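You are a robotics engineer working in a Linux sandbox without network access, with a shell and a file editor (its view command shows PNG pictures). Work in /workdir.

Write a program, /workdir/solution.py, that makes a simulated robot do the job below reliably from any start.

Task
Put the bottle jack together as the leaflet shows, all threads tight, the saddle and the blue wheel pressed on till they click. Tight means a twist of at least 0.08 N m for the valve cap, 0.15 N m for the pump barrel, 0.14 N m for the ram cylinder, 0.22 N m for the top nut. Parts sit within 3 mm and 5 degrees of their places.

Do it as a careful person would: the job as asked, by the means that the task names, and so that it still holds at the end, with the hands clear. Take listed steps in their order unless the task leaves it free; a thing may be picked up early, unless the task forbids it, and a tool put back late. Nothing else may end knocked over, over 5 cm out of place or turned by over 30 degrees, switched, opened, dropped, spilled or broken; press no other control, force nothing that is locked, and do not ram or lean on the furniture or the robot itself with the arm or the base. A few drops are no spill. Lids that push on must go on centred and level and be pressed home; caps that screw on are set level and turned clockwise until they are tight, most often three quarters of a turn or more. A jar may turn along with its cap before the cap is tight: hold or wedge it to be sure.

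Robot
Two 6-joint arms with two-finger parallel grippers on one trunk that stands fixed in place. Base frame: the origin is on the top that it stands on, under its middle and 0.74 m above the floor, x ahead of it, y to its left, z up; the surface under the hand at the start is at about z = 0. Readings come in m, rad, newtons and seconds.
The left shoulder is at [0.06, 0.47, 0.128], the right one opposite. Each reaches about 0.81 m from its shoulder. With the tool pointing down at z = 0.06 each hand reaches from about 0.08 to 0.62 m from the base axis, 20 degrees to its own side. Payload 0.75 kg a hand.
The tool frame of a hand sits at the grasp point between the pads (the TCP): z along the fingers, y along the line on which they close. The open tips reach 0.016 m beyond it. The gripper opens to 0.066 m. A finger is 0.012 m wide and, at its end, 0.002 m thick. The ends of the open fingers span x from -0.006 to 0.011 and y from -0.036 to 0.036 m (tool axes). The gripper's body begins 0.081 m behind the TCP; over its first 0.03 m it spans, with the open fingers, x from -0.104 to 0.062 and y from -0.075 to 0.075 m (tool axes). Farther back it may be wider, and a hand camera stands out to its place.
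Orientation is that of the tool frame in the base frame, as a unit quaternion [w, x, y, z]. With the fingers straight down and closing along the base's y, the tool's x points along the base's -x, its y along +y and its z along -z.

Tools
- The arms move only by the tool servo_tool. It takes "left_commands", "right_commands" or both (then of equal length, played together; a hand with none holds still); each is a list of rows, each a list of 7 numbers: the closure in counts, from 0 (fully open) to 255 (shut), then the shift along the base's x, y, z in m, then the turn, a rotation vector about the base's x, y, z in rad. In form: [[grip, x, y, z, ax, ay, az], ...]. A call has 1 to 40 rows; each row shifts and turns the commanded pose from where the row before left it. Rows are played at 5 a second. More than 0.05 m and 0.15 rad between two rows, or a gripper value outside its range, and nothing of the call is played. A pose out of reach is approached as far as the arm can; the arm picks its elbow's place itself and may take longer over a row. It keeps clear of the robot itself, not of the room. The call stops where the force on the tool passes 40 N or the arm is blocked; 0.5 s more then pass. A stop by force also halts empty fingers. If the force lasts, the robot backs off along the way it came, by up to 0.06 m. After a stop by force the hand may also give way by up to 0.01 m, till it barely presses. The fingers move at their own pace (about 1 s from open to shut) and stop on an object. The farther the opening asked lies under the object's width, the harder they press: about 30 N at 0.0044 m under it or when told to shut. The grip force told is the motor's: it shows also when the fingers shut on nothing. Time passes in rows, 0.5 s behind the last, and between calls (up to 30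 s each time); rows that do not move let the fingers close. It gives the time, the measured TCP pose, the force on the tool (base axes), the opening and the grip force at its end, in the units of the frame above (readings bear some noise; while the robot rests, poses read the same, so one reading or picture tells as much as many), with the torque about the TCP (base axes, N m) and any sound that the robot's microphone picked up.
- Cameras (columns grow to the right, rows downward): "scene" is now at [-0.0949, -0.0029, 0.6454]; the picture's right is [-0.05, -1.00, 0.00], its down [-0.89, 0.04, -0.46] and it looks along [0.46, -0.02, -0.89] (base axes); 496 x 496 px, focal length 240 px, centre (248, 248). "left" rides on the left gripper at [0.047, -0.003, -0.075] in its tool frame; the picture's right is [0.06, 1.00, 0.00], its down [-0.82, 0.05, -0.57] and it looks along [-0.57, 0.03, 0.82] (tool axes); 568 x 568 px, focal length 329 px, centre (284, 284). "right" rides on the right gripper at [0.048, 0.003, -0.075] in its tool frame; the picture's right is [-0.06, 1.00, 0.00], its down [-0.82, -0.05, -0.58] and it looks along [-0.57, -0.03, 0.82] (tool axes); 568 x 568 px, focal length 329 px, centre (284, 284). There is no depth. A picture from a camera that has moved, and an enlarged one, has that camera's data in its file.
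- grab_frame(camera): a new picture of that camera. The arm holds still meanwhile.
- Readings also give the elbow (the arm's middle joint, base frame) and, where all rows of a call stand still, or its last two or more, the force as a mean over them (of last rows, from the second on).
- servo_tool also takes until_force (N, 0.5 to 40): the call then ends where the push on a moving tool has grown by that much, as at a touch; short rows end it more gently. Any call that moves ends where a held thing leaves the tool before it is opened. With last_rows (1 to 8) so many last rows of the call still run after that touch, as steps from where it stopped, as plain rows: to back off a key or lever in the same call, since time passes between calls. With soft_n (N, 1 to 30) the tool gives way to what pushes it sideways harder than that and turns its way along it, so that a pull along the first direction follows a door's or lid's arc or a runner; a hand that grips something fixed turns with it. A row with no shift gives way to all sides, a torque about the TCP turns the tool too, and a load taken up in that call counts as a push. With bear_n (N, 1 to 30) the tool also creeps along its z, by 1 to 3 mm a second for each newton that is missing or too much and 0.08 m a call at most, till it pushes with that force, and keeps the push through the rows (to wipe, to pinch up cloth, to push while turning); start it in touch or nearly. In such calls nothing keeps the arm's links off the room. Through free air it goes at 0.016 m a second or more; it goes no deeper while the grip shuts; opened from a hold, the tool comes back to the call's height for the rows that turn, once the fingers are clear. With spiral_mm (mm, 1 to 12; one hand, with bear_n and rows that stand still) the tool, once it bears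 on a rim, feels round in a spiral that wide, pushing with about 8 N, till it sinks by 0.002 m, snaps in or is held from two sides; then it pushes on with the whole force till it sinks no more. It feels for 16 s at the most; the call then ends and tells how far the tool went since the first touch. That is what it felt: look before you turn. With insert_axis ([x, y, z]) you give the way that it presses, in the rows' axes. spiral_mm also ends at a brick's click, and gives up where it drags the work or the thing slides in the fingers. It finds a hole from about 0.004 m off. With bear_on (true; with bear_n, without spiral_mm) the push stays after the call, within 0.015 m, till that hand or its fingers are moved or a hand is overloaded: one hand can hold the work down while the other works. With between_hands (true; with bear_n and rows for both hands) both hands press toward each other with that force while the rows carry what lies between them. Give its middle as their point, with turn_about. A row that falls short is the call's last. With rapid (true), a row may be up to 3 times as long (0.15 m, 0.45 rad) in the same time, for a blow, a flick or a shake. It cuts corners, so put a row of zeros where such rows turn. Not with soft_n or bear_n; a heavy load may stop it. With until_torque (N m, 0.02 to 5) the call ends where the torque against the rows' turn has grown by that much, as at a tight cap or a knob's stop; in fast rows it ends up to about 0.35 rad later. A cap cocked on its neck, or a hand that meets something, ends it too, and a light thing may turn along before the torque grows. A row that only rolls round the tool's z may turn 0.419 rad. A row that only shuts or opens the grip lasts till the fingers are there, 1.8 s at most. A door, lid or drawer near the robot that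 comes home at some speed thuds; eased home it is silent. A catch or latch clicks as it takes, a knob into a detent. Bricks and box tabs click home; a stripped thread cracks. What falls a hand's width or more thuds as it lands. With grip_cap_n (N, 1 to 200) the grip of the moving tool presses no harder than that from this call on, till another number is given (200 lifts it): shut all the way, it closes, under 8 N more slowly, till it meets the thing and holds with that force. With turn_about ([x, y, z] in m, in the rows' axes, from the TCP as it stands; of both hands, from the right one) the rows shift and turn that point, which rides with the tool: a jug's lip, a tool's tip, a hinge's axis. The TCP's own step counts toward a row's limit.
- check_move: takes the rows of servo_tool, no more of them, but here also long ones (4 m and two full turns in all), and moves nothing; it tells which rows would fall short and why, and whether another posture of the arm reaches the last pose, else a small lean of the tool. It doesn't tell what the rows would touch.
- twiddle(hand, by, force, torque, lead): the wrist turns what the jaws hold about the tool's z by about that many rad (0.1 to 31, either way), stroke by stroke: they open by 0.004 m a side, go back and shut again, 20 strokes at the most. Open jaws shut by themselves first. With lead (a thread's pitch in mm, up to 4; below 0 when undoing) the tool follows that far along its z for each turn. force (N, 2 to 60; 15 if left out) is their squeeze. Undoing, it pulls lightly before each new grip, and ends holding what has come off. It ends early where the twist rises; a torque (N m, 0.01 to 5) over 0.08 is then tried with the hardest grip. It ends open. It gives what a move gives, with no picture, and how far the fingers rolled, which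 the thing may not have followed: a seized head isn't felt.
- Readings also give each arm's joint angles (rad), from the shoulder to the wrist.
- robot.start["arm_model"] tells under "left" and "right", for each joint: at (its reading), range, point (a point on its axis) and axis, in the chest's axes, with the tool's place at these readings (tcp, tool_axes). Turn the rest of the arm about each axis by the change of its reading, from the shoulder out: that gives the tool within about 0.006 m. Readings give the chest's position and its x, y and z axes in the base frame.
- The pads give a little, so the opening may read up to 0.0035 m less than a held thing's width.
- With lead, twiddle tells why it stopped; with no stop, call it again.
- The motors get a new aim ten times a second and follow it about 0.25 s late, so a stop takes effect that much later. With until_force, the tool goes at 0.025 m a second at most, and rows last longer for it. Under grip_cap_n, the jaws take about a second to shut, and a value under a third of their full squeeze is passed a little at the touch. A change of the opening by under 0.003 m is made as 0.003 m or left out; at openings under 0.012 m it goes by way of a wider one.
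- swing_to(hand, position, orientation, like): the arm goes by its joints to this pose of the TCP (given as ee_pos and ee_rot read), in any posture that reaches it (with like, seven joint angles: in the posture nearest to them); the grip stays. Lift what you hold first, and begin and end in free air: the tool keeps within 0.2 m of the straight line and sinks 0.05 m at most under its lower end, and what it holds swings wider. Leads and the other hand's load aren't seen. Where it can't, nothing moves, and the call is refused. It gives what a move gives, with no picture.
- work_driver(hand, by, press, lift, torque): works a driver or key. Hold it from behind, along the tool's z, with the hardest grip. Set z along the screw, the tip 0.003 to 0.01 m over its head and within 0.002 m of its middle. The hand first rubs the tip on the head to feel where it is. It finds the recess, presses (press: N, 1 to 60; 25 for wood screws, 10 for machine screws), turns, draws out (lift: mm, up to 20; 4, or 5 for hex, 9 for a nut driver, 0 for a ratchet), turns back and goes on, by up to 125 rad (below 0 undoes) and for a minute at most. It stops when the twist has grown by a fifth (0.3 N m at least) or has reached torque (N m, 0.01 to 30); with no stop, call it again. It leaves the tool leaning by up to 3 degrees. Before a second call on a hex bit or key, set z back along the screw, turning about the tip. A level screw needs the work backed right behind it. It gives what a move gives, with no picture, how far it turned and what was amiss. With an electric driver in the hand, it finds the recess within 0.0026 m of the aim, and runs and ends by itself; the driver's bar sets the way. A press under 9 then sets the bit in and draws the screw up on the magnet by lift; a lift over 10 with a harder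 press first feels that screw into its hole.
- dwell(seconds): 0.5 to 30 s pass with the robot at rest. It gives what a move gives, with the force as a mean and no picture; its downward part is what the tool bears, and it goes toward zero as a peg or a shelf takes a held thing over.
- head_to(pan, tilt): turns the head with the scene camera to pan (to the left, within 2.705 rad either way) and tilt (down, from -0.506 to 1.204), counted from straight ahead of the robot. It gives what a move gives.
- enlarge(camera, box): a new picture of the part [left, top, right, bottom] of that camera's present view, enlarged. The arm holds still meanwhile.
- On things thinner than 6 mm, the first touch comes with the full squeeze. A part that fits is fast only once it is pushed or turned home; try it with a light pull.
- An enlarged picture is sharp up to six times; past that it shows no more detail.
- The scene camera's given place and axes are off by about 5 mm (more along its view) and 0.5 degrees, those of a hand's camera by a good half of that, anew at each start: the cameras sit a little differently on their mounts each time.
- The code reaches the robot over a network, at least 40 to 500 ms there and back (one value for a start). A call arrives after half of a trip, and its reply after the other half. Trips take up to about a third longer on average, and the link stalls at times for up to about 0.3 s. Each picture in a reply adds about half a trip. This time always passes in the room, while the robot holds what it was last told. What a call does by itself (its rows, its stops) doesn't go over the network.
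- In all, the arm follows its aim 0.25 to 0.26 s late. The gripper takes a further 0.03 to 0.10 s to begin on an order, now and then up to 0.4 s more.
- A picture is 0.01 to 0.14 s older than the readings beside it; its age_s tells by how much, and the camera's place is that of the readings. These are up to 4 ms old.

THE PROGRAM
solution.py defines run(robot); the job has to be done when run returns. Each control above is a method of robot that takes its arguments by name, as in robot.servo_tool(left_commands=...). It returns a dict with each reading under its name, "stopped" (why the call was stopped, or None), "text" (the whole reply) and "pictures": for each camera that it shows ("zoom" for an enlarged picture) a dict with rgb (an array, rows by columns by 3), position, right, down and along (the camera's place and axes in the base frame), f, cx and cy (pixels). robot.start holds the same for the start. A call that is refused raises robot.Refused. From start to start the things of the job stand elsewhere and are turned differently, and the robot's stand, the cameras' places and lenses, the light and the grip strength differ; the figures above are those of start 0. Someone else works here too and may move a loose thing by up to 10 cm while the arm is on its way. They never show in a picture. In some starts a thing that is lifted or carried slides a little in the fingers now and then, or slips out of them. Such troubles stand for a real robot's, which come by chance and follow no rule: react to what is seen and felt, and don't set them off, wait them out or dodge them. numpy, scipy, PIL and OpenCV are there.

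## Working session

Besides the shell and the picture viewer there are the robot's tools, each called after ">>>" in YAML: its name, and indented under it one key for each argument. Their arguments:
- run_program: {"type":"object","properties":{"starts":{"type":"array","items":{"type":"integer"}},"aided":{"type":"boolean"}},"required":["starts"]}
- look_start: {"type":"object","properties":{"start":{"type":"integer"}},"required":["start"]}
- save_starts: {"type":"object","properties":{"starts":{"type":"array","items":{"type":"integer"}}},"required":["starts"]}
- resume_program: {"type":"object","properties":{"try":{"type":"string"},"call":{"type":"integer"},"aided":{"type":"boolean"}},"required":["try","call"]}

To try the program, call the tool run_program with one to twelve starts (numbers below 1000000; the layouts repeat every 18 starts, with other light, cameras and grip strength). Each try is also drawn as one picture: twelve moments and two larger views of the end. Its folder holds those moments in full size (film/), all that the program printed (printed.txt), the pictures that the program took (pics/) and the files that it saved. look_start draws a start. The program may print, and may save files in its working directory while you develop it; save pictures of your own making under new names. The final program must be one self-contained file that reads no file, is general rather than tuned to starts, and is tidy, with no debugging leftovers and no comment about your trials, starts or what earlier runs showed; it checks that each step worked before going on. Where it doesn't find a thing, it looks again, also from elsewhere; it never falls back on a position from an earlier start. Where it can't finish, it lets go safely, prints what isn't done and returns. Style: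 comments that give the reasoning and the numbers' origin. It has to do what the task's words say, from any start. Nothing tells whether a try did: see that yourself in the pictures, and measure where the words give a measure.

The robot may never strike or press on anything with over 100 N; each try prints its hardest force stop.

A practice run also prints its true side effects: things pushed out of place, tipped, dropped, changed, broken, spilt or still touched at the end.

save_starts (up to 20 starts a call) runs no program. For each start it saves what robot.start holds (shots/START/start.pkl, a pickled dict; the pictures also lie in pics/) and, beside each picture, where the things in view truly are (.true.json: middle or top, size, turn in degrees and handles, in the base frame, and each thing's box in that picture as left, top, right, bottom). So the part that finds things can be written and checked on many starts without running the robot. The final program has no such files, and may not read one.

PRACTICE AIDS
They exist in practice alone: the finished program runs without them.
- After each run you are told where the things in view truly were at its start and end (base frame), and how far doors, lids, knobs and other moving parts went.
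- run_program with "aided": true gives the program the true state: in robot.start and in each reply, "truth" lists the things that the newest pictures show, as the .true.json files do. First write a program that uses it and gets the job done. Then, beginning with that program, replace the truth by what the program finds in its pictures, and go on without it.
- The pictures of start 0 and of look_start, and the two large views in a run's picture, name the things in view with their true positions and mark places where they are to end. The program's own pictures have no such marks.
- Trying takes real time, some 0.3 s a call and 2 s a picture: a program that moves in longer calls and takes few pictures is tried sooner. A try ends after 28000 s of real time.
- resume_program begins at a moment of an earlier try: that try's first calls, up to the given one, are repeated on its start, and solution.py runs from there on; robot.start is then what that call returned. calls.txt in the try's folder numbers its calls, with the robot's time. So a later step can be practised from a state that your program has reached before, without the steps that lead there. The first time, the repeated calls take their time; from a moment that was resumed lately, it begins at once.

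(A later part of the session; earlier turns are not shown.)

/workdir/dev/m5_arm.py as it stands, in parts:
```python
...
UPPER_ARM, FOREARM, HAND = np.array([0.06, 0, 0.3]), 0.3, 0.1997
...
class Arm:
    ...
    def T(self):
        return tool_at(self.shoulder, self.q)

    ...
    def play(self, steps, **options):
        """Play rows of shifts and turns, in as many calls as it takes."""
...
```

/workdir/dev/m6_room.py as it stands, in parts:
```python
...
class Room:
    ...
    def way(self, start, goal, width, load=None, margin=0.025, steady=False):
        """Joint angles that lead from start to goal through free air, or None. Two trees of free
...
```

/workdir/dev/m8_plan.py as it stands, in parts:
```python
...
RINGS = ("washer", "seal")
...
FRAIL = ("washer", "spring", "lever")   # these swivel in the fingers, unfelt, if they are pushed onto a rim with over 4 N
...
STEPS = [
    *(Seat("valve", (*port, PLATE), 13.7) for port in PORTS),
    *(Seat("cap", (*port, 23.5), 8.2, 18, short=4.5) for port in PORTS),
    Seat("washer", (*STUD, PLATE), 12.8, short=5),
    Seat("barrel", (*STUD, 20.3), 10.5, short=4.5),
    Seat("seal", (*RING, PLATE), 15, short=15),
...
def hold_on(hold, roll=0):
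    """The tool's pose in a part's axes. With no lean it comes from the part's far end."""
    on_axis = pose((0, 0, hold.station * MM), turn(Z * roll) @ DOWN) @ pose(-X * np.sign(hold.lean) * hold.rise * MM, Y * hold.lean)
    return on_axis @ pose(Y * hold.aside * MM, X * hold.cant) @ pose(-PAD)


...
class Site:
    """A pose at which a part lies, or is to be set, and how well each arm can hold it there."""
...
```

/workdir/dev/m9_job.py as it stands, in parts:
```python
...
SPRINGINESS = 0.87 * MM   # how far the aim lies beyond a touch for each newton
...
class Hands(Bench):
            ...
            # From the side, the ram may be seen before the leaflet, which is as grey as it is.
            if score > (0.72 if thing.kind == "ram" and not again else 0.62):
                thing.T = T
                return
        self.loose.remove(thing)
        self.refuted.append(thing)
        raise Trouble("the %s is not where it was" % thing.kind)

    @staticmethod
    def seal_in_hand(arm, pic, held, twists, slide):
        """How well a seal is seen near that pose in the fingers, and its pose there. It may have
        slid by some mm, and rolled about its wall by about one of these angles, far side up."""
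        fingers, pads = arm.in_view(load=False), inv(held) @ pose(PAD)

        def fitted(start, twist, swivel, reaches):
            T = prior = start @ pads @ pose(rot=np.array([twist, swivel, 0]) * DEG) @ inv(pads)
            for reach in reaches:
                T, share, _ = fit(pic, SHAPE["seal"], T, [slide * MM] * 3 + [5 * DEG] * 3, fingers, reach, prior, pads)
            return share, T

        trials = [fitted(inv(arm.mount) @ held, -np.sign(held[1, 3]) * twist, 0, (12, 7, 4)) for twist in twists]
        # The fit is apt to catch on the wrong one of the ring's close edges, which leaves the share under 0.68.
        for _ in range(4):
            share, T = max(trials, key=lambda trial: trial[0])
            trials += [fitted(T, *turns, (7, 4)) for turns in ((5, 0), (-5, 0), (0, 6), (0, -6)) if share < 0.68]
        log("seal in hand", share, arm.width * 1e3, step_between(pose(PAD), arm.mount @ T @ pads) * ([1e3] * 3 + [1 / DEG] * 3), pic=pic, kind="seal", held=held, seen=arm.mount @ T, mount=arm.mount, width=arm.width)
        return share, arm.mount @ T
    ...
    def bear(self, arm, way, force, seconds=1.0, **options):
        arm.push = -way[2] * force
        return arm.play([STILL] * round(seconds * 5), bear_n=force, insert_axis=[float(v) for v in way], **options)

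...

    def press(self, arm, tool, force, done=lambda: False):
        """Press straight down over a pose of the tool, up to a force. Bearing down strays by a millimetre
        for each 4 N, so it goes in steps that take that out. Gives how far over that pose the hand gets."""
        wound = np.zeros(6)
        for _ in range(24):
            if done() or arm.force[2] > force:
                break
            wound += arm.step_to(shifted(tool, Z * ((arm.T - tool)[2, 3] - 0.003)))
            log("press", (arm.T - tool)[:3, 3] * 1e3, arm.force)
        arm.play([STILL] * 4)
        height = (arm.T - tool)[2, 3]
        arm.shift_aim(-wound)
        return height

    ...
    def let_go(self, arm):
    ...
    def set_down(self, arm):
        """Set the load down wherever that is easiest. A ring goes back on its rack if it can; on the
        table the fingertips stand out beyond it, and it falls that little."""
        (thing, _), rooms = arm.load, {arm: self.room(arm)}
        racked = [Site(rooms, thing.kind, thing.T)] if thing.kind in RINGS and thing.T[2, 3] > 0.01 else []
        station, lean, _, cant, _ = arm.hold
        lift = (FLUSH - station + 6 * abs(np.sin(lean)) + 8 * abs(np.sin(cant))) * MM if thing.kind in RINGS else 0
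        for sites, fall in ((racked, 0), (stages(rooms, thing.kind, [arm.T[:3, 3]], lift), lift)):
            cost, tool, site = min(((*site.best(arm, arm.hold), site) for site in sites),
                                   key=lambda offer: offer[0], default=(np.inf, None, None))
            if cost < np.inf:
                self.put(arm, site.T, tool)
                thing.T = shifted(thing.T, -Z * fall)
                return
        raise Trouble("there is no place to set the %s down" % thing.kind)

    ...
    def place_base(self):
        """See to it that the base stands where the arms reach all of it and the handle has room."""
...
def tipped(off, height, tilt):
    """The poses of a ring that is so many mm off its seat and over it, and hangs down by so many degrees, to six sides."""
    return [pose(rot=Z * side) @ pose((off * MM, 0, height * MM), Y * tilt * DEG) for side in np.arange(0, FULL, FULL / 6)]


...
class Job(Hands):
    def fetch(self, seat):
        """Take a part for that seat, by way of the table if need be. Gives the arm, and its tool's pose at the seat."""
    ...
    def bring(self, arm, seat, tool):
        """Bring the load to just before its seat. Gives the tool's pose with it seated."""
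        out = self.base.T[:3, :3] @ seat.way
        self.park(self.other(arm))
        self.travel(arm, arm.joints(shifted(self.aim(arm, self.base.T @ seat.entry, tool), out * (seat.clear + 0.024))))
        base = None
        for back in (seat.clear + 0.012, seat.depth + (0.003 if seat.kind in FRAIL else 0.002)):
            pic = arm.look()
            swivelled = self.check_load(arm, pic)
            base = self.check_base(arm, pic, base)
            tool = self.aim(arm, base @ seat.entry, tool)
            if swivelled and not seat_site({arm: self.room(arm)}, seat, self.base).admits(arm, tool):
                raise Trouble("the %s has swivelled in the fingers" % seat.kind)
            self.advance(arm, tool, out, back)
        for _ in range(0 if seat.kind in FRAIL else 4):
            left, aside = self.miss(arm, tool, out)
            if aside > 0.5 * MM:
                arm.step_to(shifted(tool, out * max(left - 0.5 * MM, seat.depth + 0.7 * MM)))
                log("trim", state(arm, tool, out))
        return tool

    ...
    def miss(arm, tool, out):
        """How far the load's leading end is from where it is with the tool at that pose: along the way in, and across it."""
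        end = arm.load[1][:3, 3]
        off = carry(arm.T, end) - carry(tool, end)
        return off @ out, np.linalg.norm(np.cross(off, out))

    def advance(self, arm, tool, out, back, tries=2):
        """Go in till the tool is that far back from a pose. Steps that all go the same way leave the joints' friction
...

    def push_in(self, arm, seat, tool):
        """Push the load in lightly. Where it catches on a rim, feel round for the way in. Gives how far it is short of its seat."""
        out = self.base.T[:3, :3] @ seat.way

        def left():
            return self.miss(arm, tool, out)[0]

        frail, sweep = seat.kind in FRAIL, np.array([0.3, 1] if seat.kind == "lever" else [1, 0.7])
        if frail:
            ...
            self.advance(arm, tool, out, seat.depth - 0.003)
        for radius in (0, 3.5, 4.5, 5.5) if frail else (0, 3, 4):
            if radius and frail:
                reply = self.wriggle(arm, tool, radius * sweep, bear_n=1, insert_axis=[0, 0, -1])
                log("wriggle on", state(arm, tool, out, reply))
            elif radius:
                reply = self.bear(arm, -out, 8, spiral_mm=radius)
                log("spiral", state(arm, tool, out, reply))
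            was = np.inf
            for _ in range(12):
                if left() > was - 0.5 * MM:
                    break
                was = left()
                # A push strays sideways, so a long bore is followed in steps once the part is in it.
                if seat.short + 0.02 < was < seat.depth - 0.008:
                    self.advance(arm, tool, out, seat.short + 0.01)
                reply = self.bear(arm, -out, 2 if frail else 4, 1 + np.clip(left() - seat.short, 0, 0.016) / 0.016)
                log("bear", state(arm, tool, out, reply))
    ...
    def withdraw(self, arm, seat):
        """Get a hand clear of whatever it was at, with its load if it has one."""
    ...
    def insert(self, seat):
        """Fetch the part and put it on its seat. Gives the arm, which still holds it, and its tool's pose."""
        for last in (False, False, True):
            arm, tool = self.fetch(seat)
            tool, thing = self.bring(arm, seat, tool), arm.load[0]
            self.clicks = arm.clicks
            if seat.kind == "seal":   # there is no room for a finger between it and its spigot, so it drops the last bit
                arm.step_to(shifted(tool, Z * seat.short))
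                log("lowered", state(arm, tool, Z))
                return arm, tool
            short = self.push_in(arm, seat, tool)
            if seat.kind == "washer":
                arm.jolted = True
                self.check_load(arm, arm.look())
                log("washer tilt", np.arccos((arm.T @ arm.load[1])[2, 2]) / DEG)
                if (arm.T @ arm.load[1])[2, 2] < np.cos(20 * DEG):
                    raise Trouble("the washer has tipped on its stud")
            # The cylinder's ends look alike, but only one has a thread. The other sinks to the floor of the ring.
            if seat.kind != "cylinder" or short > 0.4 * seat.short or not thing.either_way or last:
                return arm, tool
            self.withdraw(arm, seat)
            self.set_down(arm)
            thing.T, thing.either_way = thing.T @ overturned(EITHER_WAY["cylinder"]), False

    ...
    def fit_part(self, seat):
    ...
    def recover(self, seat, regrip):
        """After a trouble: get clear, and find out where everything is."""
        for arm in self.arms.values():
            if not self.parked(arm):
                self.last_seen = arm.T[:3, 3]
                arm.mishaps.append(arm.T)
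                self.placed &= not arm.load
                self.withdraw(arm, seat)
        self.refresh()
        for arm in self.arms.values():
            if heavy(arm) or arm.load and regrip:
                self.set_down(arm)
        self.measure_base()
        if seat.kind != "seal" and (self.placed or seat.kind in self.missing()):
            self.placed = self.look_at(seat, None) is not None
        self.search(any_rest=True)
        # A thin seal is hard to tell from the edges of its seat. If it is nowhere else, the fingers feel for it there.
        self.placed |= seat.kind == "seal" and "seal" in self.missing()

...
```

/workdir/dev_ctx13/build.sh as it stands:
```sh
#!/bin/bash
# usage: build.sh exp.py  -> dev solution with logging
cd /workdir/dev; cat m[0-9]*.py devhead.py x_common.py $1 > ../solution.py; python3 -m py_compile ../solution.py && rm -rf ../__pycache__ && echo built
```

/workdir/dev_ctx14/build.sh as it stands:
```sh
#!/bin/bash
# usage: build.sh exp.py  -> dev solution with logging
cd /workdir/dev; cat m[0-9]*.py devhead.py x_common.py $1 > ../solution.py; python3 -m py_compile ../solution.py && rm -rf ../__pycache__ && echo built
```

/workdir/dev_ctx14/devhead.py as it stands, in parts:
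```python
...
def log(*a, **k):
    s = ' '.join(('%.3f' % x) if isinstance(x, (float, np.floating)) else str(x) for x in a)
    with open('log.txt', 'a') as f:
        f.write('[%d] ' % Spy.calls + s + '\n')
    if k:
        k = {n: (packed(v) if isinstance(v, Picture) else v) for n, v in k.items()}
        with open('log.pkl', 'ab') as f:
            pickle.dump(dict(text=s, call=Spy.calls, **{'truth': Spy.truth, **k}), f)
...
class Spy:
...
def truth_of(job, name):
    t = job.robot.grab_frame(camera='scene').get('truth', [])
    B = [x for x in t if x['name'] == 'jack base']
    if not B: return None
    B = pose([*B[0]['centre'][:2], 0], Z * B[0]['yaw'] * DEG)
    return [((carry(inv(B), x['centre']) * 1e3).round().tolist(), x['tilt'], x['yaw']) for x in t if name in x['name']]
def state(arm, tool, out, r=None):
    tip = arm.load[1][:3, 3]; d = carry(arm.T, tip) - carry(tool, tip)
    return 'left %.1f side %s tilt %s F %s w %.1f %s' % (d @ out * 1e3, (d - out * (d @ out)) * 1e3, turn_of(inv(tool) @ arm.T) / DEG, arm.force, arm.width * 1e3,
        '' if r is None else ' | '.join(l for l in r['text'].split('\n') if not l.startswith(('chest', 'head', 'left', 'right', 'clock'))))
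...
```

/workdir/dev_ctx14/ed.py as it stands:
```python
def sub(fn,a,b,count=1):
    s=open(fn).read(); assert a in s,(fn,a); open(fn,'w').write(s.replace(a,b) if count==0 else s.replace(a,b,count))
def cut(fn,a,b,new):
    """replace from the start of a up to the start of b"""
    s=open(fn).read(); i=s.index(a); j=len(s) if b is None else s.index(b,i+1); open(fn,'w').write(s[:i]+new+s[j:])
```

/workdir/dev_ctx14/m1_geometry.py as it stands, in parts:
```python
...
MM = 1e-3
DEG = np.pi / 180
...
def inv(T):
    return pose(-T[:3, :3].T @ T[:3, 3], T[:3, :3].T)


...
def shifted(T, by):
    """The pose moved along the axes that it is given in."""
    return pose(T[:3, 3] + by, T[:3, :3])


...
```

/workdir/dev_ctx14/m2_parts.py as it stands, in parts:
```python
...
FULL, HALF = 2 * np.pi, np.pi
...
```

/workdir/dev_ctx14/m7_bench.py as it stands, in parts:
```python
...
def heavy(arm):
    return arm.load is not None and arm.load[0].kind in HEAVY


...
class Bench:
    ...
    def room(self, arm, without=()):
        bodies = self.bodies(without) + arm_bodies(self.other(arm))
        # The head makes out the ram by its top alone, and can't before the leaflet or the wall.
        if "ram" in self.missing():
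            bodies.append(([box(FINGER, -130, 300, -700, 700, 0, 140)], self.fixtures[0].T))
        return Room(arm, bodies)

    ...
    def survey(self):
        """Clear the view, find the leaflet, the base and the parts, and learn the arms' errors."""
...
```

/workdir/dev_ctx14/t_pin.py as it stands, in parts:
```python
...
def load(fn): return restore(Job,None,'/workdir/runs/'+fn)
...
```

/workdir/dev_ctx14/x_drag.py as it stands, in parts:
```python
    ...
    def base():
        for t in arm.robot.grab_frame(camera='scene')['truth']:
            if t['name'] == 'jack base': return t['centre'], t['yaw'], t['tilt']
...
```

```bash
cd /workdir/dev; cp -r /workdir/dev /workdir/dev_ctx15 2>/dev/null; cat > /tmp/e.py <<'F'
from ed import *
f='m9_job.py'
cut(f,'''    @staticmethod
    def wriggle(''','''    def press(self, arm, tool, force''','''    @staticmethod
    def wriggle(arm, tool, sink, wide=None):
        """Lower the aim, and bring the load over where it is with the tool at that pose; with wide, sweep it to and fro about there, by up
        to so many mm along the tool's x and y. Only the wrist goes sideways, as the big joints jump by millimetres when they turn back."""
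        times = np.linspace(0, 1, 4 if wide is None else 41)[:, None]
        marks = np.sqrt(np.sin(HALF * times)) * np.sin(FULL * times * (6, 5)) * (0 if wide is None else wide * MM)
        marks[1:] += ((tool - arm.T) @ arm.load[1])[:2, 3] @ arm.T[:2, :2]
        steps = np.diff(marks, axis=0) @ arm.T[:3, :2].T
        return arm.play(np.c_[steps - Z * sink / len(steps), np.cross(arm.T[:3, 2], steps) / HAND])

''')
sub(f,'''        """Set the load down wherever that is easiest. A ring goes back on its rack if it can; on the
        table the fingertips stand out beyond it, and it falls that little."""
        (thing, _), rooms = arm.load, {arm: self.room(arm)}
        racked = [Site(rooms, thing.kind, thing.T)] if thing.kind in RINGS and thing.T[2, 3] > 0.01 else []
''','''        """Set the load down wherever that is easiest. A seal goes back on its rack if it can. On the table the
        fingertips stand out beyond a ring, and it falls that little; the washer then lies flat, however it was tipped."""
        (thing, _), rooms = arm.load, {arm: self.room(arm)}
        if thing.kind == "washer":
            arm.hold, arm.jolted = arm.hold._replace(lean=0), False
            arm.load = thing, inv(hold_on(arm.hold))
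        racked = [Site(rooms, thing.kind, thing.T)] if thing.kind == "seal" and thing.T[2, 3] > 0.01 else []
''')
sub(f,'''        base = None
        for back in (seat.clear + 0.012, seat.depth + (0.003 if seat.kind in FRAIL else 0.002)):
''','''        base, frail = None, seat.kind in FRAIL
        for back in (seat.clear + 0.017, seat.depth + 0.006, seat.depth + 0.002) if frail else (seat.clear + 0.012, seat.depth + 0.002):
''')
sub(f,'''            self.advance(arm, tool, out, back)
        for _ in range(0 if seat.kind in FRAIL else 4):
''','''            (self.lower if frail and back < seat.clear + 0.012 else self.advance)(arm, tool, out, back)
        for _ in range(0 if frail else 4):
''')
cut(f,'''    def push_in(self, arm, seat, tool):''','''            was = np.inf
            for _ in range(12):''','''    def lower(self, arm, tool, out, back):
        """Go down till the tool is that far over a pose, with the big joints all the time going the same way."""
        for _ in range(9):
            over = self.miss(arm, tool, out)[0] - back
            if over < 0.7 * MM:
                break
            self.wriggle(arm, tool, min(over, 0.003))
            log("lower", state(arm, tool, out))

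    def feel_in(self, arm, seat, tool):
        """Sweep a frail load over its seat, wider and wider and bearing on it with some 2 N, till it sinks in."""
        free, sweep = np.clip(arm.force[2], -1, 1.5), np.array([0.3 if seat.kind == "lever" else 0.9, 1])
        for wide in (2.2, 2.2, 2.5, 3, 3.5, 4.5, 5.5):
            self.wriggle(arm, tool, np.clip((free + 3 - arm.force[2]) * SPRINGINESS, -0.004, 0.002), wide * sweep)
            log("wriggle", wide, state(arm, tool, Z))
            if self.miss(arm, tool, Z)[0] < seat.depth - 2.5 * MM:
                break

    def push_in(self, arm, seat, tool):
        """Push the load in lightly. Where it catches on a rim, feel round for the way in. Gives how far it is short of its seat."""
        out, frail = self.base.T[:3, :3] @ seat.way, seat.kind in FRAIL

        def left():
            return self.miss(arm, tool, out)[0]

        for radius in (0, 0) if frail else (0, 3, 4):
            if frail:
                self.feel_in(arm, seat, tool)
            elif radius:
                reply = self.bear(arm, -out, 8, spiral_mm=radius)
                log("spiral", state(arm, tool, out, reply))
            else:
                self.advance(arm, tool, out, seat.depth - 0.003)
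''')
sub(f,'''                if (arm.T @ arm.load[1])[2, 2] < np.cos(20 * DEG):''','''                if (arm.T @ arm.load[1])[2, 2] < np.cos(28 * DEG):   # on the stud, it has room to tip by 18 degrees''')
sub(f,'''            if heavy(arm) or arm.load and regrip:''','''            if heavy(arm) or arm.load and (regrip or seat.kind == "washer"):''')
F
python3 - < /tmp/e.py; grep -n "def push_in" -A42 m9_job.py | tail -24; cat ed.py
```

```text
513-                was = left()
514-                # A push strays sideways, so a long bore is followed in steps once the part is in it.
515-                if seat.short + 0.02 < was < seat.depth - 0.008:
516-                    self.advance(arm, tool, out, seat.short + 0.01)
517-                reply = self.bear(arm, -out, 2 if frail else 4, 1 + np.clip(left() - seat.short, 0, 0.016) / 0.016)
518-                log("bear", state(arm, tool, out, reply))
519-            if self.miss(arm, tool, out)[1] > 0.007:   # it has slid off beside its seat
520-                break
521-            # Fingers that have taken a valve low meet the port first; let go, it drops the rest.
522-            if left() < seat.short + (7 if seat.kind == "valve" else 2.5) * MM:
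523-                return left()
524-        raise Trouble("the %s does not go in" % seat.kind)
525-
526-    def push_lever_home(self, arm, seat, tool):
527-        """Slide the lever along the fork's floor up to its back wall, which brings the holes in line.
528-        Where its nose catches in a hole of the fork, it tries again nearer to either side."""
529-        out, across = self.base.T[:3, :2].T
530-        home, left = shifted(tool, -out * np.linalg.norm(seat.entry - seat.T) + Z * self.miss(arm, tool, Z)[0]), 0
531-        self.ease(arm)
532-        for width in (opening(arm.width), 0):   # let go for a moment, it lies down flat if it has swivelled
533-            arm.grip(width)
534-        for aside in (0, 1.5, -1.5, 3, -3):
535-            lane = shifted(home, across * aside * MM)
536-            if aside:
def sub(fn,a,b,count=1):
    s=open(fn).read(); assert a in s,(fn,a); open(fn,'w').write(s.replace(a,b) if count==0 else s.replace(a,b,count))
def cut(fn,a,b,new):
    """replace from the start of a up to the start of b"""
    s=open(fn).read(); i=s.index(a); j=len(s) if b is None else s.index(b,i+1); open(fn,'w').write(s[:i]+new+s[j:])
```

```bash
cd /workdir/dev; python3 - <<'F'
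from ed import *
sub('m9_job.py','(free + 3 - arm.force[2])','(free + 2.5 - arm.force[2])')
F
cat > x_wash.py <<'F'


def run(robot):
    robot = Spy(robot)
    job = Job(robot)
    job.survey()
    job.place_base()
    rng = np.random.default_rng(int(job.base.T[0, 3] * 1e6))
    bring = job.bring
    err = [np.zeros(3)]
    job.bring = lambda arm, seat, tool: shifted(bring(arm, seat, tool), err[0])
    def first(seat):
        job.to_fit = [seat] + [s for s in job.to_fit if s is not seat]
    def trials(seat, count, regrip=()):
        first(seat); bad = False
        for k in range(count):
            a = rng.uniform(0, FULL); err[0] = np.array([np.cos(a), np.sin(a), 0]) * (k % 2) * (0.001 if seat.kind == "washer" else 0.0015)
            n0 = Spy.calls
            try:
                if bad or k in regrip: job.recover(seat, True)
                bad = False
                arm, tool = job.insert(seat)
                t = truth_of(job, seat.kind)
                log("RESULT", seat.kind, "ok", np.linalg.norm(err[0]) * 1e3, "left", job.miss(arm, tool, Z)[0] * 1e3, t, Spy.calls - n0, arm.hold[:2])
                job.withdraw(arm, seat)
            except Trouble as trouble:
                log("RESULT", seat.kind, "TROUBLE", np.linalg.norm(err[0]) * 1e3, trouble, truth_of(job, seat.kind)); bad = True
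        err[0] = np.zeros(3)
        return bad
    def finish(seat, bad):
        first(seat)
        for k in range(5):
            try:
                if bad: job.recover(seat, k % 2 == 0)
                job.fit_part(seat); log("RESULT fitted", seat.kind, truth_of(job, seat.kind)); return True
            except Trouble as trouble:
                log("RESULT finishing", seat.kind, trouble, truth_of(job, seat.kind)); bad = True
    W = STEPS[4]
    bad = trials(W, 6, (4,))
    try:
        if bad: job.recover(W, True)
        arm, tool = job.fetch(W)
        a = rng.uniform(0, FULL); err[0] = np.array([np.cos(a), np.sin(a), 0]) * 0.003
        tool = job.bring(arm, W, tool); err[0] = np.zeros(3)
        job.wriggle(arm, tool, 0.001, np.ones(2)); job.placed = True; job.let_go(arm)
        log("RESULT dropped", truth_of(job, "washer")); bad = False
    except Trouble as trouble:
        log("RESULT drop", trouble); bad = True
    if finish(W, bad) and finish(STEPS[5], False):
        finish(STEPS[14], trials(STEPS[14], 3))
    bad = trials(STEPS[16], 2)
F
./build.sh x_wash.py
```

```text
built
```

>>> run_program:
  starts: [120,124,88,85,111,126,127,128]
  aided: true

```text
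start 120: the program ran to its end; ended at 1463 s after 1059 calls; force stops 0; side effects: jack lever is still touched; picture: runs/053_start120/film.png
truly, at the start (base frame, m): jack base middle [0.13, -0.142, 0.051], turned -91.0 degrees; check valve middle [0.283, -0.239, 0.012], turned -14.0 degrees; check valve middle [0.505, 0.196, 0.012], turned -83.0 degrees; copper washer middle [0.402, 0.102, 0.017], turned -90.0 degrees; return spring middle [0.501, -0.331, 0.01], turned -165.0 degrees; pump plunger middle [0.171, 0.159, 0.021], turned 16.0 degrees; tank seal middle [0.421, 0.24, 0.019], turned -90.0 degrees; tank seal middle [0.421, 0.16, 0.019], turned -90.0 degrees; jack ram middle [0.449, -0.299, 0.073], turned -97.0 degrees; oil tank middle [0.065, 0.155, 0.045], turned 96.0 degrees; pump lever middle [0.282, -0.471, 0.009], turned -33.0 degrees; pivot pin middle [0.413, -0.123, 0.01], turned 74.0 degrees; jack handle middle [0.376, -0.281, 0.011], turned 114.0 degrees; valve cap middle [0.339, -0.001, 0.013], turned -99.0 degrees; valve cap middle [0.29, 0.339, 0.013], turned -1.0 degrees; pump barrel middle [0.231, 0.115, 0.013], turned -176.0 degrees
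truly, at the end (base frame, m): jack base middle [0.2, 0.006, 0.051], turned -44.0 degrees; copper washer middle [0.247, -0.04, 0.019], turned -44.0 degrees; return spring middle [0.246, -0.04, 0.067], turned -159.0 degrees; pump plunger middle [0.171, 0.159, 0.021], turned 16.0 degrees; tank seal middle [0.421, 0.24, 0.019], turned -90.0 degrees; tank seal middle [0.421, 0.16, 0.019], turned -90.0 degrees; jack ram middle [0.449, -0.299, 0.073], turned -97.0 degrees; oil tank middle [0.065, 0.155, 0.045], turned 96.0 degrees; pump lever middle [0.252, -0.043, 0.135], turned -44.0 degrees; pivot pin middle [0.413, -0.123, 0.01], turned 74.0 degrees; jack handle middle [0.376, -0.281, 0.011], turned 114.0 degrees; valve cap middle [0.339, -0.001, 0.013], turned -99.0 degrees; valve cap middle [0.29, 0.339, 0.013], turned -1.0 degrees; pump barrel middle [0.246, -0.04, 0.041], turned 73.0 degrees; ram cylinder middle [0.306, -0.347, 0.015], turned 45.0 degrees; top nut middle [0.333, 0.107, 0.013], turned -169.0 degrees

start 124: the program ran to its end; ended at 1497 s after 994 calls; force stops 0; side effects: jack lever is still touched; picture: runs/053_start124/film.png
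truly, at the start (base frame, m): jack base middle [0.406, 0.014, 0.051], turned 22.0 degrees; check valve middle [0.437, -0.181, 0.012], turned -50.0 degrees; return spring middle [0.292, -0.358, 0.01], turned -100.0 degrees; pump plunger middle [0.359, 0.137, 0.021], turned -60.0 degrees; tank seal middle [0.47, 0.227, 0.019], turned -90.0 degrees; jack ram middle [0.442, -0.237, 0.073], turned -65.0 degrees; pump lever middle [0.279, -0.17, 0.009], turned -71.0 degrees; pivot pin middle [0.101, -0.36, 0.01], turned 89.0 degrees; jack handle middle [0.473, -0.353, 0.011], turned -156.0 degrees; valve cap middle [0.287, 0.169, 0.013], turned -147.0 degrees; pump barrel middle [0.203, -0.02, 0.013], turned -141.0 degrees; ram cylinder middle [0.178, 0.158, 0.015], turned -106.0 degrees; top nut middle [0.359, 0.264, 0.013], turned 100.0 degrees; jack saddle middle [0.376, -0.114, 0.008], turned 151.0 degrees; release wheel middle [0.272, -0.078, 0.009], turned -18.0 degrees; leaflet middle [0.628, -0.002, 0.133], turned -90.0 degrees
truly, at the end (base frame, m): jack base middle [0.23, 0.028, 0.051], turned 22.0 degrees; check valve middle [0.437, -0.181, 0.012], turned -50.0 degrees; copper washer middle [0.29, 0.051, 0.019], turned -129.0 degrees; return spring middle [0.29, 0.052, 0.066], turned -117.0 degrees; pump plunger middle [0.359, 0.137, 0.021], turned -60.0 degrees; tank seal middle [0.47, 0.307, 0.019], turned -90.0 degrees; tank seal middle [0.47, 0.227, 0.019], turned -90.0 degrees; jack ram middle [0.442, -0.237, 0.073], turned -65.0 degrees; oil tank middle [0.402, 0.441, 0.045], turned 175.0 degrees; pump lever middle [0.297, 0.053, 0.13], turned 22.0 degrees; pivot pin middle [0.101, -0.36, 0.01], turned 89.0 degrees; jack handle middle [0.473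, -0.353, 0.011], turned -156.0 degrees; valve cap middle [0.284, 0.371, 0.013], turned -92.0 degrees; valve cap middle [0.287, 0.169, 0.013], turned -147.0 degrees; pump barrel middle [0.29, 0.052, 0.041], turned 49.0 degrees; ram cylinder middle [0.178, 0.158, 0.015], turned -106.0 degrees

start 88: the program ran to its end; ended at 1585 s after 1050 calls; force stops 0; side effects: jack lever is still touched; picture: runs/053_start88/film.png
truly, at the start (base frame, m): jack base middle [0.406, 0.014, 0.051], turned 22.0 degrees; check valve middle [0.437, -0.181, 0.012], turned -50.0 degrees; copper washer middle [0.452, 0.169, 0.017], turned -90.0 degrees; return spring middle [0.292, -0.358, 0.01], turned -100.0 degrees; pump plunger middle [0.359, 0.137, 0.021], turned -60.0 degrees; tank seal middle [0.47, 0.307, 0.019], turned -90.0 degrees; tank seal middle [0.47, 0.227, 0.019], turned -90.0 degrees; jack ram middle [0.442, -0.237, 0.073], turned -65.0 degrees; oil tank middle [0.402, 0.441, 0.045], turned 175.0 degrees; pump lever middle [0.279, -0.17, 0.009], turned -71.0 degrees; pivot pin middle [0.101, -0.36, 0.01], turned 89.0 degrees; jack handle middle [0.473, -0.353, 0.011], turned -156.0 degrees; valve cap middle [0.284, 0.371, 0.013], turned -92.0 degrees; valve cap middle [0.287, 0.169, 0.013], turned -147.0 degrees; pump barrel middle [0.203, -0.02, 0.013], turned -141.0 degrees; ram cylinder middle [0.178, 0.158, 0.015], turned -106.0 degrees
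truly, at the end (base frame, m): jack base middle [0.286, 0.037, 0.051], turned -84.0 degrees; copper washer middle [0.293, -0.028, 0.019], turned -63.0 degrees; return spring middle [0.291, -0.028, 0.066], turned 174.0 degrees; pump plunger middle [0.359, 0.137, 0.021], turned -60.0 degrees; tank seal middle [0.47, 0.307, 0.019], turned -90.0 degrees; tank seal middle [0.47, 0.227, 0.019], turned -90.0 degrees; jack ram middle [0.442, -0.237, 0.073], turned -65.0 degrees; oil tank middle [0.402, 0.441, 0.045], turned 175.0 degrees; pump lever middle [0.293, -0.03, 0.131], turned -84.0 degrees; pivot pin middle [0.101, -0.36, 0.01], turned 89.0 degrees; jack handle middle [0.473, -0.353, 0.011], turned -156.0 degrees; valve cap middle [0.284, 0.371, 0.013], turned -92.0 degrees; valve cap middle [0.287, 0.169, 0.013], turned -147.0 degrees; pump barrel middle [0.292, -0.027, 0.041], turned -56.0 degrees; ram cylinder middle [0.178, 0.158, 0.015], turned -106.0 degrees; top nut middle [0.359, 0.264, 0.013], turned 100.0 degrees

start 85: the program ran to its end; ended at 1658 s after 1094 calls; force stops 0; side effects: jack lever is still touched; picture: runs/053_start85/film.png
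truly, at the start (base frame, m): jack base middle [0.331, 0.073, 0.051], turned -1.0 degrees; check valve middle [0.403, -0.019, 0.012], turned -26.0 degrees; copper washer middle [0.458, 0.224, 0.017], turned -89.0 degrees; return spring middle [0.251, -0.034, 0.01], turned -46.0 degrees; pump plunger middle [0.395, 0.21, 0.021], turned 41.0 degrees; tank seal middle [0.473, 0.362, 0.019], turned -89.0 degrees; tank seal middle [0.475, 0.282, 0.019], turned -89.0 degrees; jack ram middle [0.385, -0.143, 0.073], turned -71.0 degrees; oil tank middle [0.181, 0.094, 0.045], turned -148.0 degrees; pump lever middle [0.295, -0.173, 0.009], turned -141.0 degrees; pivot pin middle [0.404, -0.296, 0.01], turned 144.0 degrees; jack handle middle [0.492, -0.215, 0.011], turned 92.0 degrees; valve cap middle [0.291, 0.328, 0.013], turned -133.0 degrees; valve cap middle [0.134, 0.344, 0.013], turned -80.0 degrees; pump barrel middle [0.073, -0.065, 0.013], turned 173.0 degrees; ram cylinder middle [0.495, 0.077, 0.015], turned 70.0 degrees
truly, at the end (base frame, m): jack base middle [0.304, 0.124, 0.051], turned -59.0 degrees; return spring middle [0.337, 0.069, 0.066], turned -43.0 degrees; pump plunger middle [0.395, 0.21, 0.021], turned 41.0 degrees; tank seal middle [0.473, 0.363, 0.019], turned -89.0 degrees; tank seal middle [0.474, 0.283, 0.019], turned -89.0 degrees; jack ram middle [0.385, -0.143, 0.073], turned -71.0 degrees; oil tank middle [0.181, 0.094, 0.045], turned -148.0 degrees; pump lever middle [0.34, 0.062, 0.134], turned -59.0 degrees; pivot pin middle [0.404, -0.296, 0.01], turned 144.0 degrees; jack handle middle [0.492, -0.215, 0.011], turned 92.0 degrees; valve cap middle [0.291, 0.328, 0.013], turned -133.0 degrees; valve cap middle [0.134, 0.344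, 0.013], turned -80.0 degrees; pump barrel middle [0.337, 0.069, 0.041], turned 89.0 degrees; ram cylinder middle [0.495, 0.077, 0.015], turned 70.0 degrees; top nut middle [0.307, 0.436, 0.013], turned 98.0 degrees; jack saddle middle [0.325, -0.024, 0.008], turned 43.0 degrees

start 111: the program ran to its end; ended at 1082 s after 626 calls; force stops 0; side effects: jack lever is still touched; picture: runs/053_start111/film.png
truly, at the start (base frame, m): jack base middle [0.279, 0.058, 0.051], turned -90.0 degrees; check valve middle [0.366, 0.176, 0.012], turned -30.0 degrees; return spring middle [0.36, -0.166, 0.01], turned -20.0 degrees; pump plunger middle [0.474, 0.128, 0.021], turned -127.0 degrees; tank seal middle [0.461, 0.458, 0.019], turned -96.0 degrees; tank seal middle [0.452, 0.378, 0.019], turned -96.0 degrees; jack ram middle [0.52, -0.152, 0.073], turned -67.0 degrees; oil tank middle [0.351, 0.475, 0.045], turned -175.0 degrees; pump lever middle [0.332, -0.095, 0.009], turned -26.0 degrees; pivot pin middle [0.462, 0.024, 0.01], turned 169.0 degrees; jack handle middle [0.338, -0.255, 0.011], turned 33.0 degrees; valve cap middle [0.312, 0.394, 0.013], turned 166.0 degrees; valve cap middle [0.265, 0.199, 0.013], turned 84.0 degrees; pump barrel middle [0.449, -0.07, 0.013], turned -138.0 degrees; ram cylinder middle [0.118, 0.239, 0.015], turned 104.0 degrees; top nut middle [0.214, 0.294, 0.013], turned -81.0 degrees
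truly, at the end (base frame, m): jack base middle [0.279, 0.065, 0.051], turned -90.0 degrees; copper washer middle [0.287, 0.008, 0.028], turned 90.0 degrees; return spring middle [0.36, -0.166, 0.01], turned -20.0 degrees; pump plunger middle [0.474, 0.128, 0.021], turned -127.0 degrees; tank seal middle [0.461, 0.458, 0.019], turned -96.0 degrees; tank seal middle [0.452, 0.378, 0.019], turned -96.0 degrees; oil tank middle [0.351, 0.475, 0.045], turned -175.0 degrees; pump lever middle [0.28, -0.002, 0.133], turned -90.0 degrees; pivot pin middle [0.462, 0.024, 0.01], turned 169.0 degrees; jack handle middle [0.338, -0.255, 0.011], turned 33.0 degrees; valve cap middle [0.312, 0.394, 0.013], turned 166.0 degrees; valve cap middle [0.265, 0.199, 0.013], turned 84.0 degrees; pump barrel middle [0.449, -0.07, 0.013], turned -138.0 degrees; ram cylinder middle [0.118, 0.239, 0.015], turned 104.0 degrees; top nut middle [0.214, 0.294, 0.013], turned -81.0 degrees; jack saddle middle [0.177, 0.043, 0.008], turned -84.0 degrees

start 126: the program ran to its end; ended at 1055 s after 660 calls; force stops 0; side effects: jack lever is still touched; picture: runs/053_start126/film.png
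truly, at the start (base frame, m): jack base middle [0.201, -0.045, 0.051], turned 151.0 degrees; check valve middle [0.378, 0.303, 0.012], turned 123.0 degrees; check valve middle [0.332, 0.314, 0.012], turned -7.0 degrees; copper washer middle [0.361, 0.107, 0.017], turned -89.0 degrees; return spring middle [0.201, -0.215, 0.01], turned -124.0 degrees; pump plunger middle [0.271, 0.164, 0.021], turned 106.0 degrees; tank seal middle [0.375, 0.245, 0.019], turned -89.0 degrees; tank seal middle [0.377, 0.165, 0.019], turned -89.0 degrees; jack ram middle [0.338, -0.215, 0.073], turned -120.0 degrees; oil tank middle [0.404, -0.005, 0.045], turned -111.0 degrees; pump lever middle [0.403, -0.319, 0.009], turned -130.0 degrees; pivot pin middle [0.225, -0.397, 0.01], turned 168.0 degrees; jack handle middle [0.403, -0.166, 0.011], turned 74.0 degrees; valve cap middle [0.29, 0.221, 0.013], turned 179.0 degrees; valve cap middle [0.466, 0.261, 0.013], turned 137.0 degrees; pump barrel middle [0.173, 0.173, 0.013], turned -160.0 degrees
truly, at the end (base frame, m): jack base middle [0.206, 0.009, 0.051], turned 173.0 degrees; check valve middle [0.378, 0.303, 0.012], turned 123.0 degrees; return spring middle [0.201, -0.215, 0.01], turned -124.0 degrees; pump plunger middle [0.271, 0.164, 0.021], turned 106.0 degrees; tank seal middle [0.375, 0.245, 0.019], turned -89.0 degrees; tank seal middle [0.377, 0.165, 0.019], turned -89.0 degrees; jack ram middle [0.338, -0.215, 0.073], turned -120.0 degrees; oil tank middle [0.404, -0.005, 0.045], turned -111.0 degrees; pump lever middle [0.134, 0.02, 0.136], turned 173.0 degrees; pivot pin middle [0.225, -0.397, 0.01], turned 168.0 degrees; jack handle middle [0.403, -0.166, 0.011], turned 74.0 degrees; valve cap middle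 [0.29, 0.221, 0.013], turned 179.0 degrees; valve cap middle [0.466, 0.261, 0.013], turned 137.0 degrees; pump barrel middle [0.173, 0.173, 0.013], turned -160.0 degrees; ram cylinder middle [0.454, 0.389, 0.015], turned -61.0 degrees; top nut middle [0.229, 0.246, 0.013], turned 2.0 degrees

start 127: the program ran to its end; ended at 1062 s after 554 calls; force stops 0; side effects: jack lever is still touched; picture: runs/053_start127/film.png
truly, at the start (base frame, m): jack base middle [0.19, -0.024, 0.051], turned 96.0 degrees; check valve middle [0.307, 0.163, 0.012], turned 97.0 degrees; copper washer middle [0.385, 0.112, 0.017], turned -98.0 degrees; return spring middle [0.384, -0.291, 0.01], turned 3.0 degrees; pump plunger middle [0.312, 0.041, 0.021], turned -65.0 degrees; tank seal middle [0.421, 0.246, 0.019], turned -98.0 degrees; tank seal middle [0.41, 0.167, 0.019], turned -98.0 degrees; jack ram middle [0.374, -0.226, 0.073], turned -73.0 degrees; oil tank middle [0.518, 0.218, 0.045], turned -39.0 degrees; pump lever middle [0.187, -0.329, 0.009], turned -3.0 degrees; pivot pin middle [0.519, -0.312, 0.01], turned 174.0 degrees; jack handle middle [0.38, -0.408, 0.011], turned -109.0 degrees; valve cap middle [0.236, 0.172, 0.013], turned -68.0 degrees; valve cap middle [0.235, 0.257, 0.013], turned 49.0 degrees; pump barrel middle [0.306, -0.064, 0.013], turned -119.0 degrees; ram cylinder middle [0.446, 0.366, 0.015], turned 14.0 degrees
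truly, at the end (base frame, m): jack base middle [0.19, -0.02, 0.051], turned 93.0 degrees; check valve middle [0.362, 0.343, 0.012], turned -144.0 degrees; check valve middle [0.307, 0.163, 0.012], turned 97.0 degrees; copper washer middle [0.241, 0.058, 0.014], turned 48.0 degrees; pump plunger middle [0.312, 0.041, 0.021], turned -65.0 degrees; tank seal middle [0.421, 0.246, 0.019], turned -98.0 degrees; tank seal middle [0.41, 0.167, 0.019], turned -98.0 degrees; jack ram middle [0.374, -0.226, 0.073], turned -73.0 degrees; oil tank middle [0.518, 0.218, 0.045], turned -39.0 degrees; pump lever middle [0.187, 0.051, 0.131], turned 94.0 degrees; pivot pin middle [0.519, -0.312, 0.01], turned 174.0 degrees; valve cap middle [0.236, 0.172, 0.013], turned -68.0 degrees; valve cap middle [0.235, 0.257, 0.013], turned 49.0 degrees; pump barrel middle [0.306, -0.064, 0.013], turned -119.0 degrees; ram cylinder middle [0.446, 0.366, 0.015], turned 14.0 degrees; top nut middle [0.117, 0.315, 0.013], turned -79.0 degrees

start 128: the program ran to its end; ended at 1034 s after 638 calls; force stops 0; side effects: jack lever is still touched; picture: runs/053_start128/film.png
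truly, at the start (base frame, m): jack base middle [0.34, -0.029, 0.051], turned -20.0 degrees; check valve middle [0.258, 0.096, 0.012], turned -120.0 degrees; check valve middle [0.332, 0.192, 0.012], turned 166.0 degrees; copper washer middle [0.435, 0.144, 0.017], turned -82.0 degrees; return spring middle [0.216, -0.137, 0.01], turned 107.0 degrees; pump plunger middle [0.568, 0.335, 0.021], turned -68.0 degrees; tank seal middle [0.433, 0.283, 0.019], turned -82.0 degrees; tank seal middle [0.445, 0.204, 0.019], turned -82.0 degrees; jack ram middle [0.54, -0.256, 0.073], turned -108.0 degrees; oil tank middle [0.257, 0.211, 0.045], turned 55.0 degrees; pump lever middle [0.258, -0.338, 0.009], turned 0.0 degrees; pivot pin middle [0.55, -0.389, 0.01], turned 143.0 degrees; jack handle middle [0.413, -0.239, 0.011], turned -103.0 degrees; valve cap middle [0.198, 0.045, 0.013], turned -1.0 degrees; valve cap middle [0.173, 0.343, 0.013], turned -67.0 degrees; pump barrel middle [0.339, -0.18, 0.013], turned 3.0 degrees
truly, at the end (base frame, m): jack base middle [0.235, 0.023, 0.051], turned -19.0 degrees; check valve middle [0.258, 0.096, 0.012], turned -120.0 degrees; check valve middle [0.332, 0.192, 0.012], turned 166.0 degrees; return spring middle [0.216, -0.137, 0.01], turned 107.0 degrees; pump plunger middle [0.568, 0.335, 0.021], turned -68.0 degrees; tank seal middle [0.433, 0.283, 0.019], turned -82.0 degrees; tank seal middle [0.445, 0.204, 0.019], turned -82.0 degrees; jack ram middle [0.54, -0.256, 0.073], turned -108.0 degrees; oil tank middle [0.257, 0.211, 0.045], turned 55.0 degrees; pump lever middle [0.305, 0.002, 0.133], turned -19.0 degrees; pivot pin middle [0.55, -0.389, 0.01], turned 143.0 degrees; jack handle middle [0.413, -0.239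, 0.011], turned -103.0 degrees; valve cap middle [0.124, 0.224, 0.013], turned -31.0 degrees; valve cap middle [0.173, 0.343, 0.013], turned -67.0 degrees; pump barrel middle [0.339, -0.18, 0.013], turned 3.0 degrees; ram cylinder middle [0.247, -0.224, 0.015], turned -135.0 degrees
```

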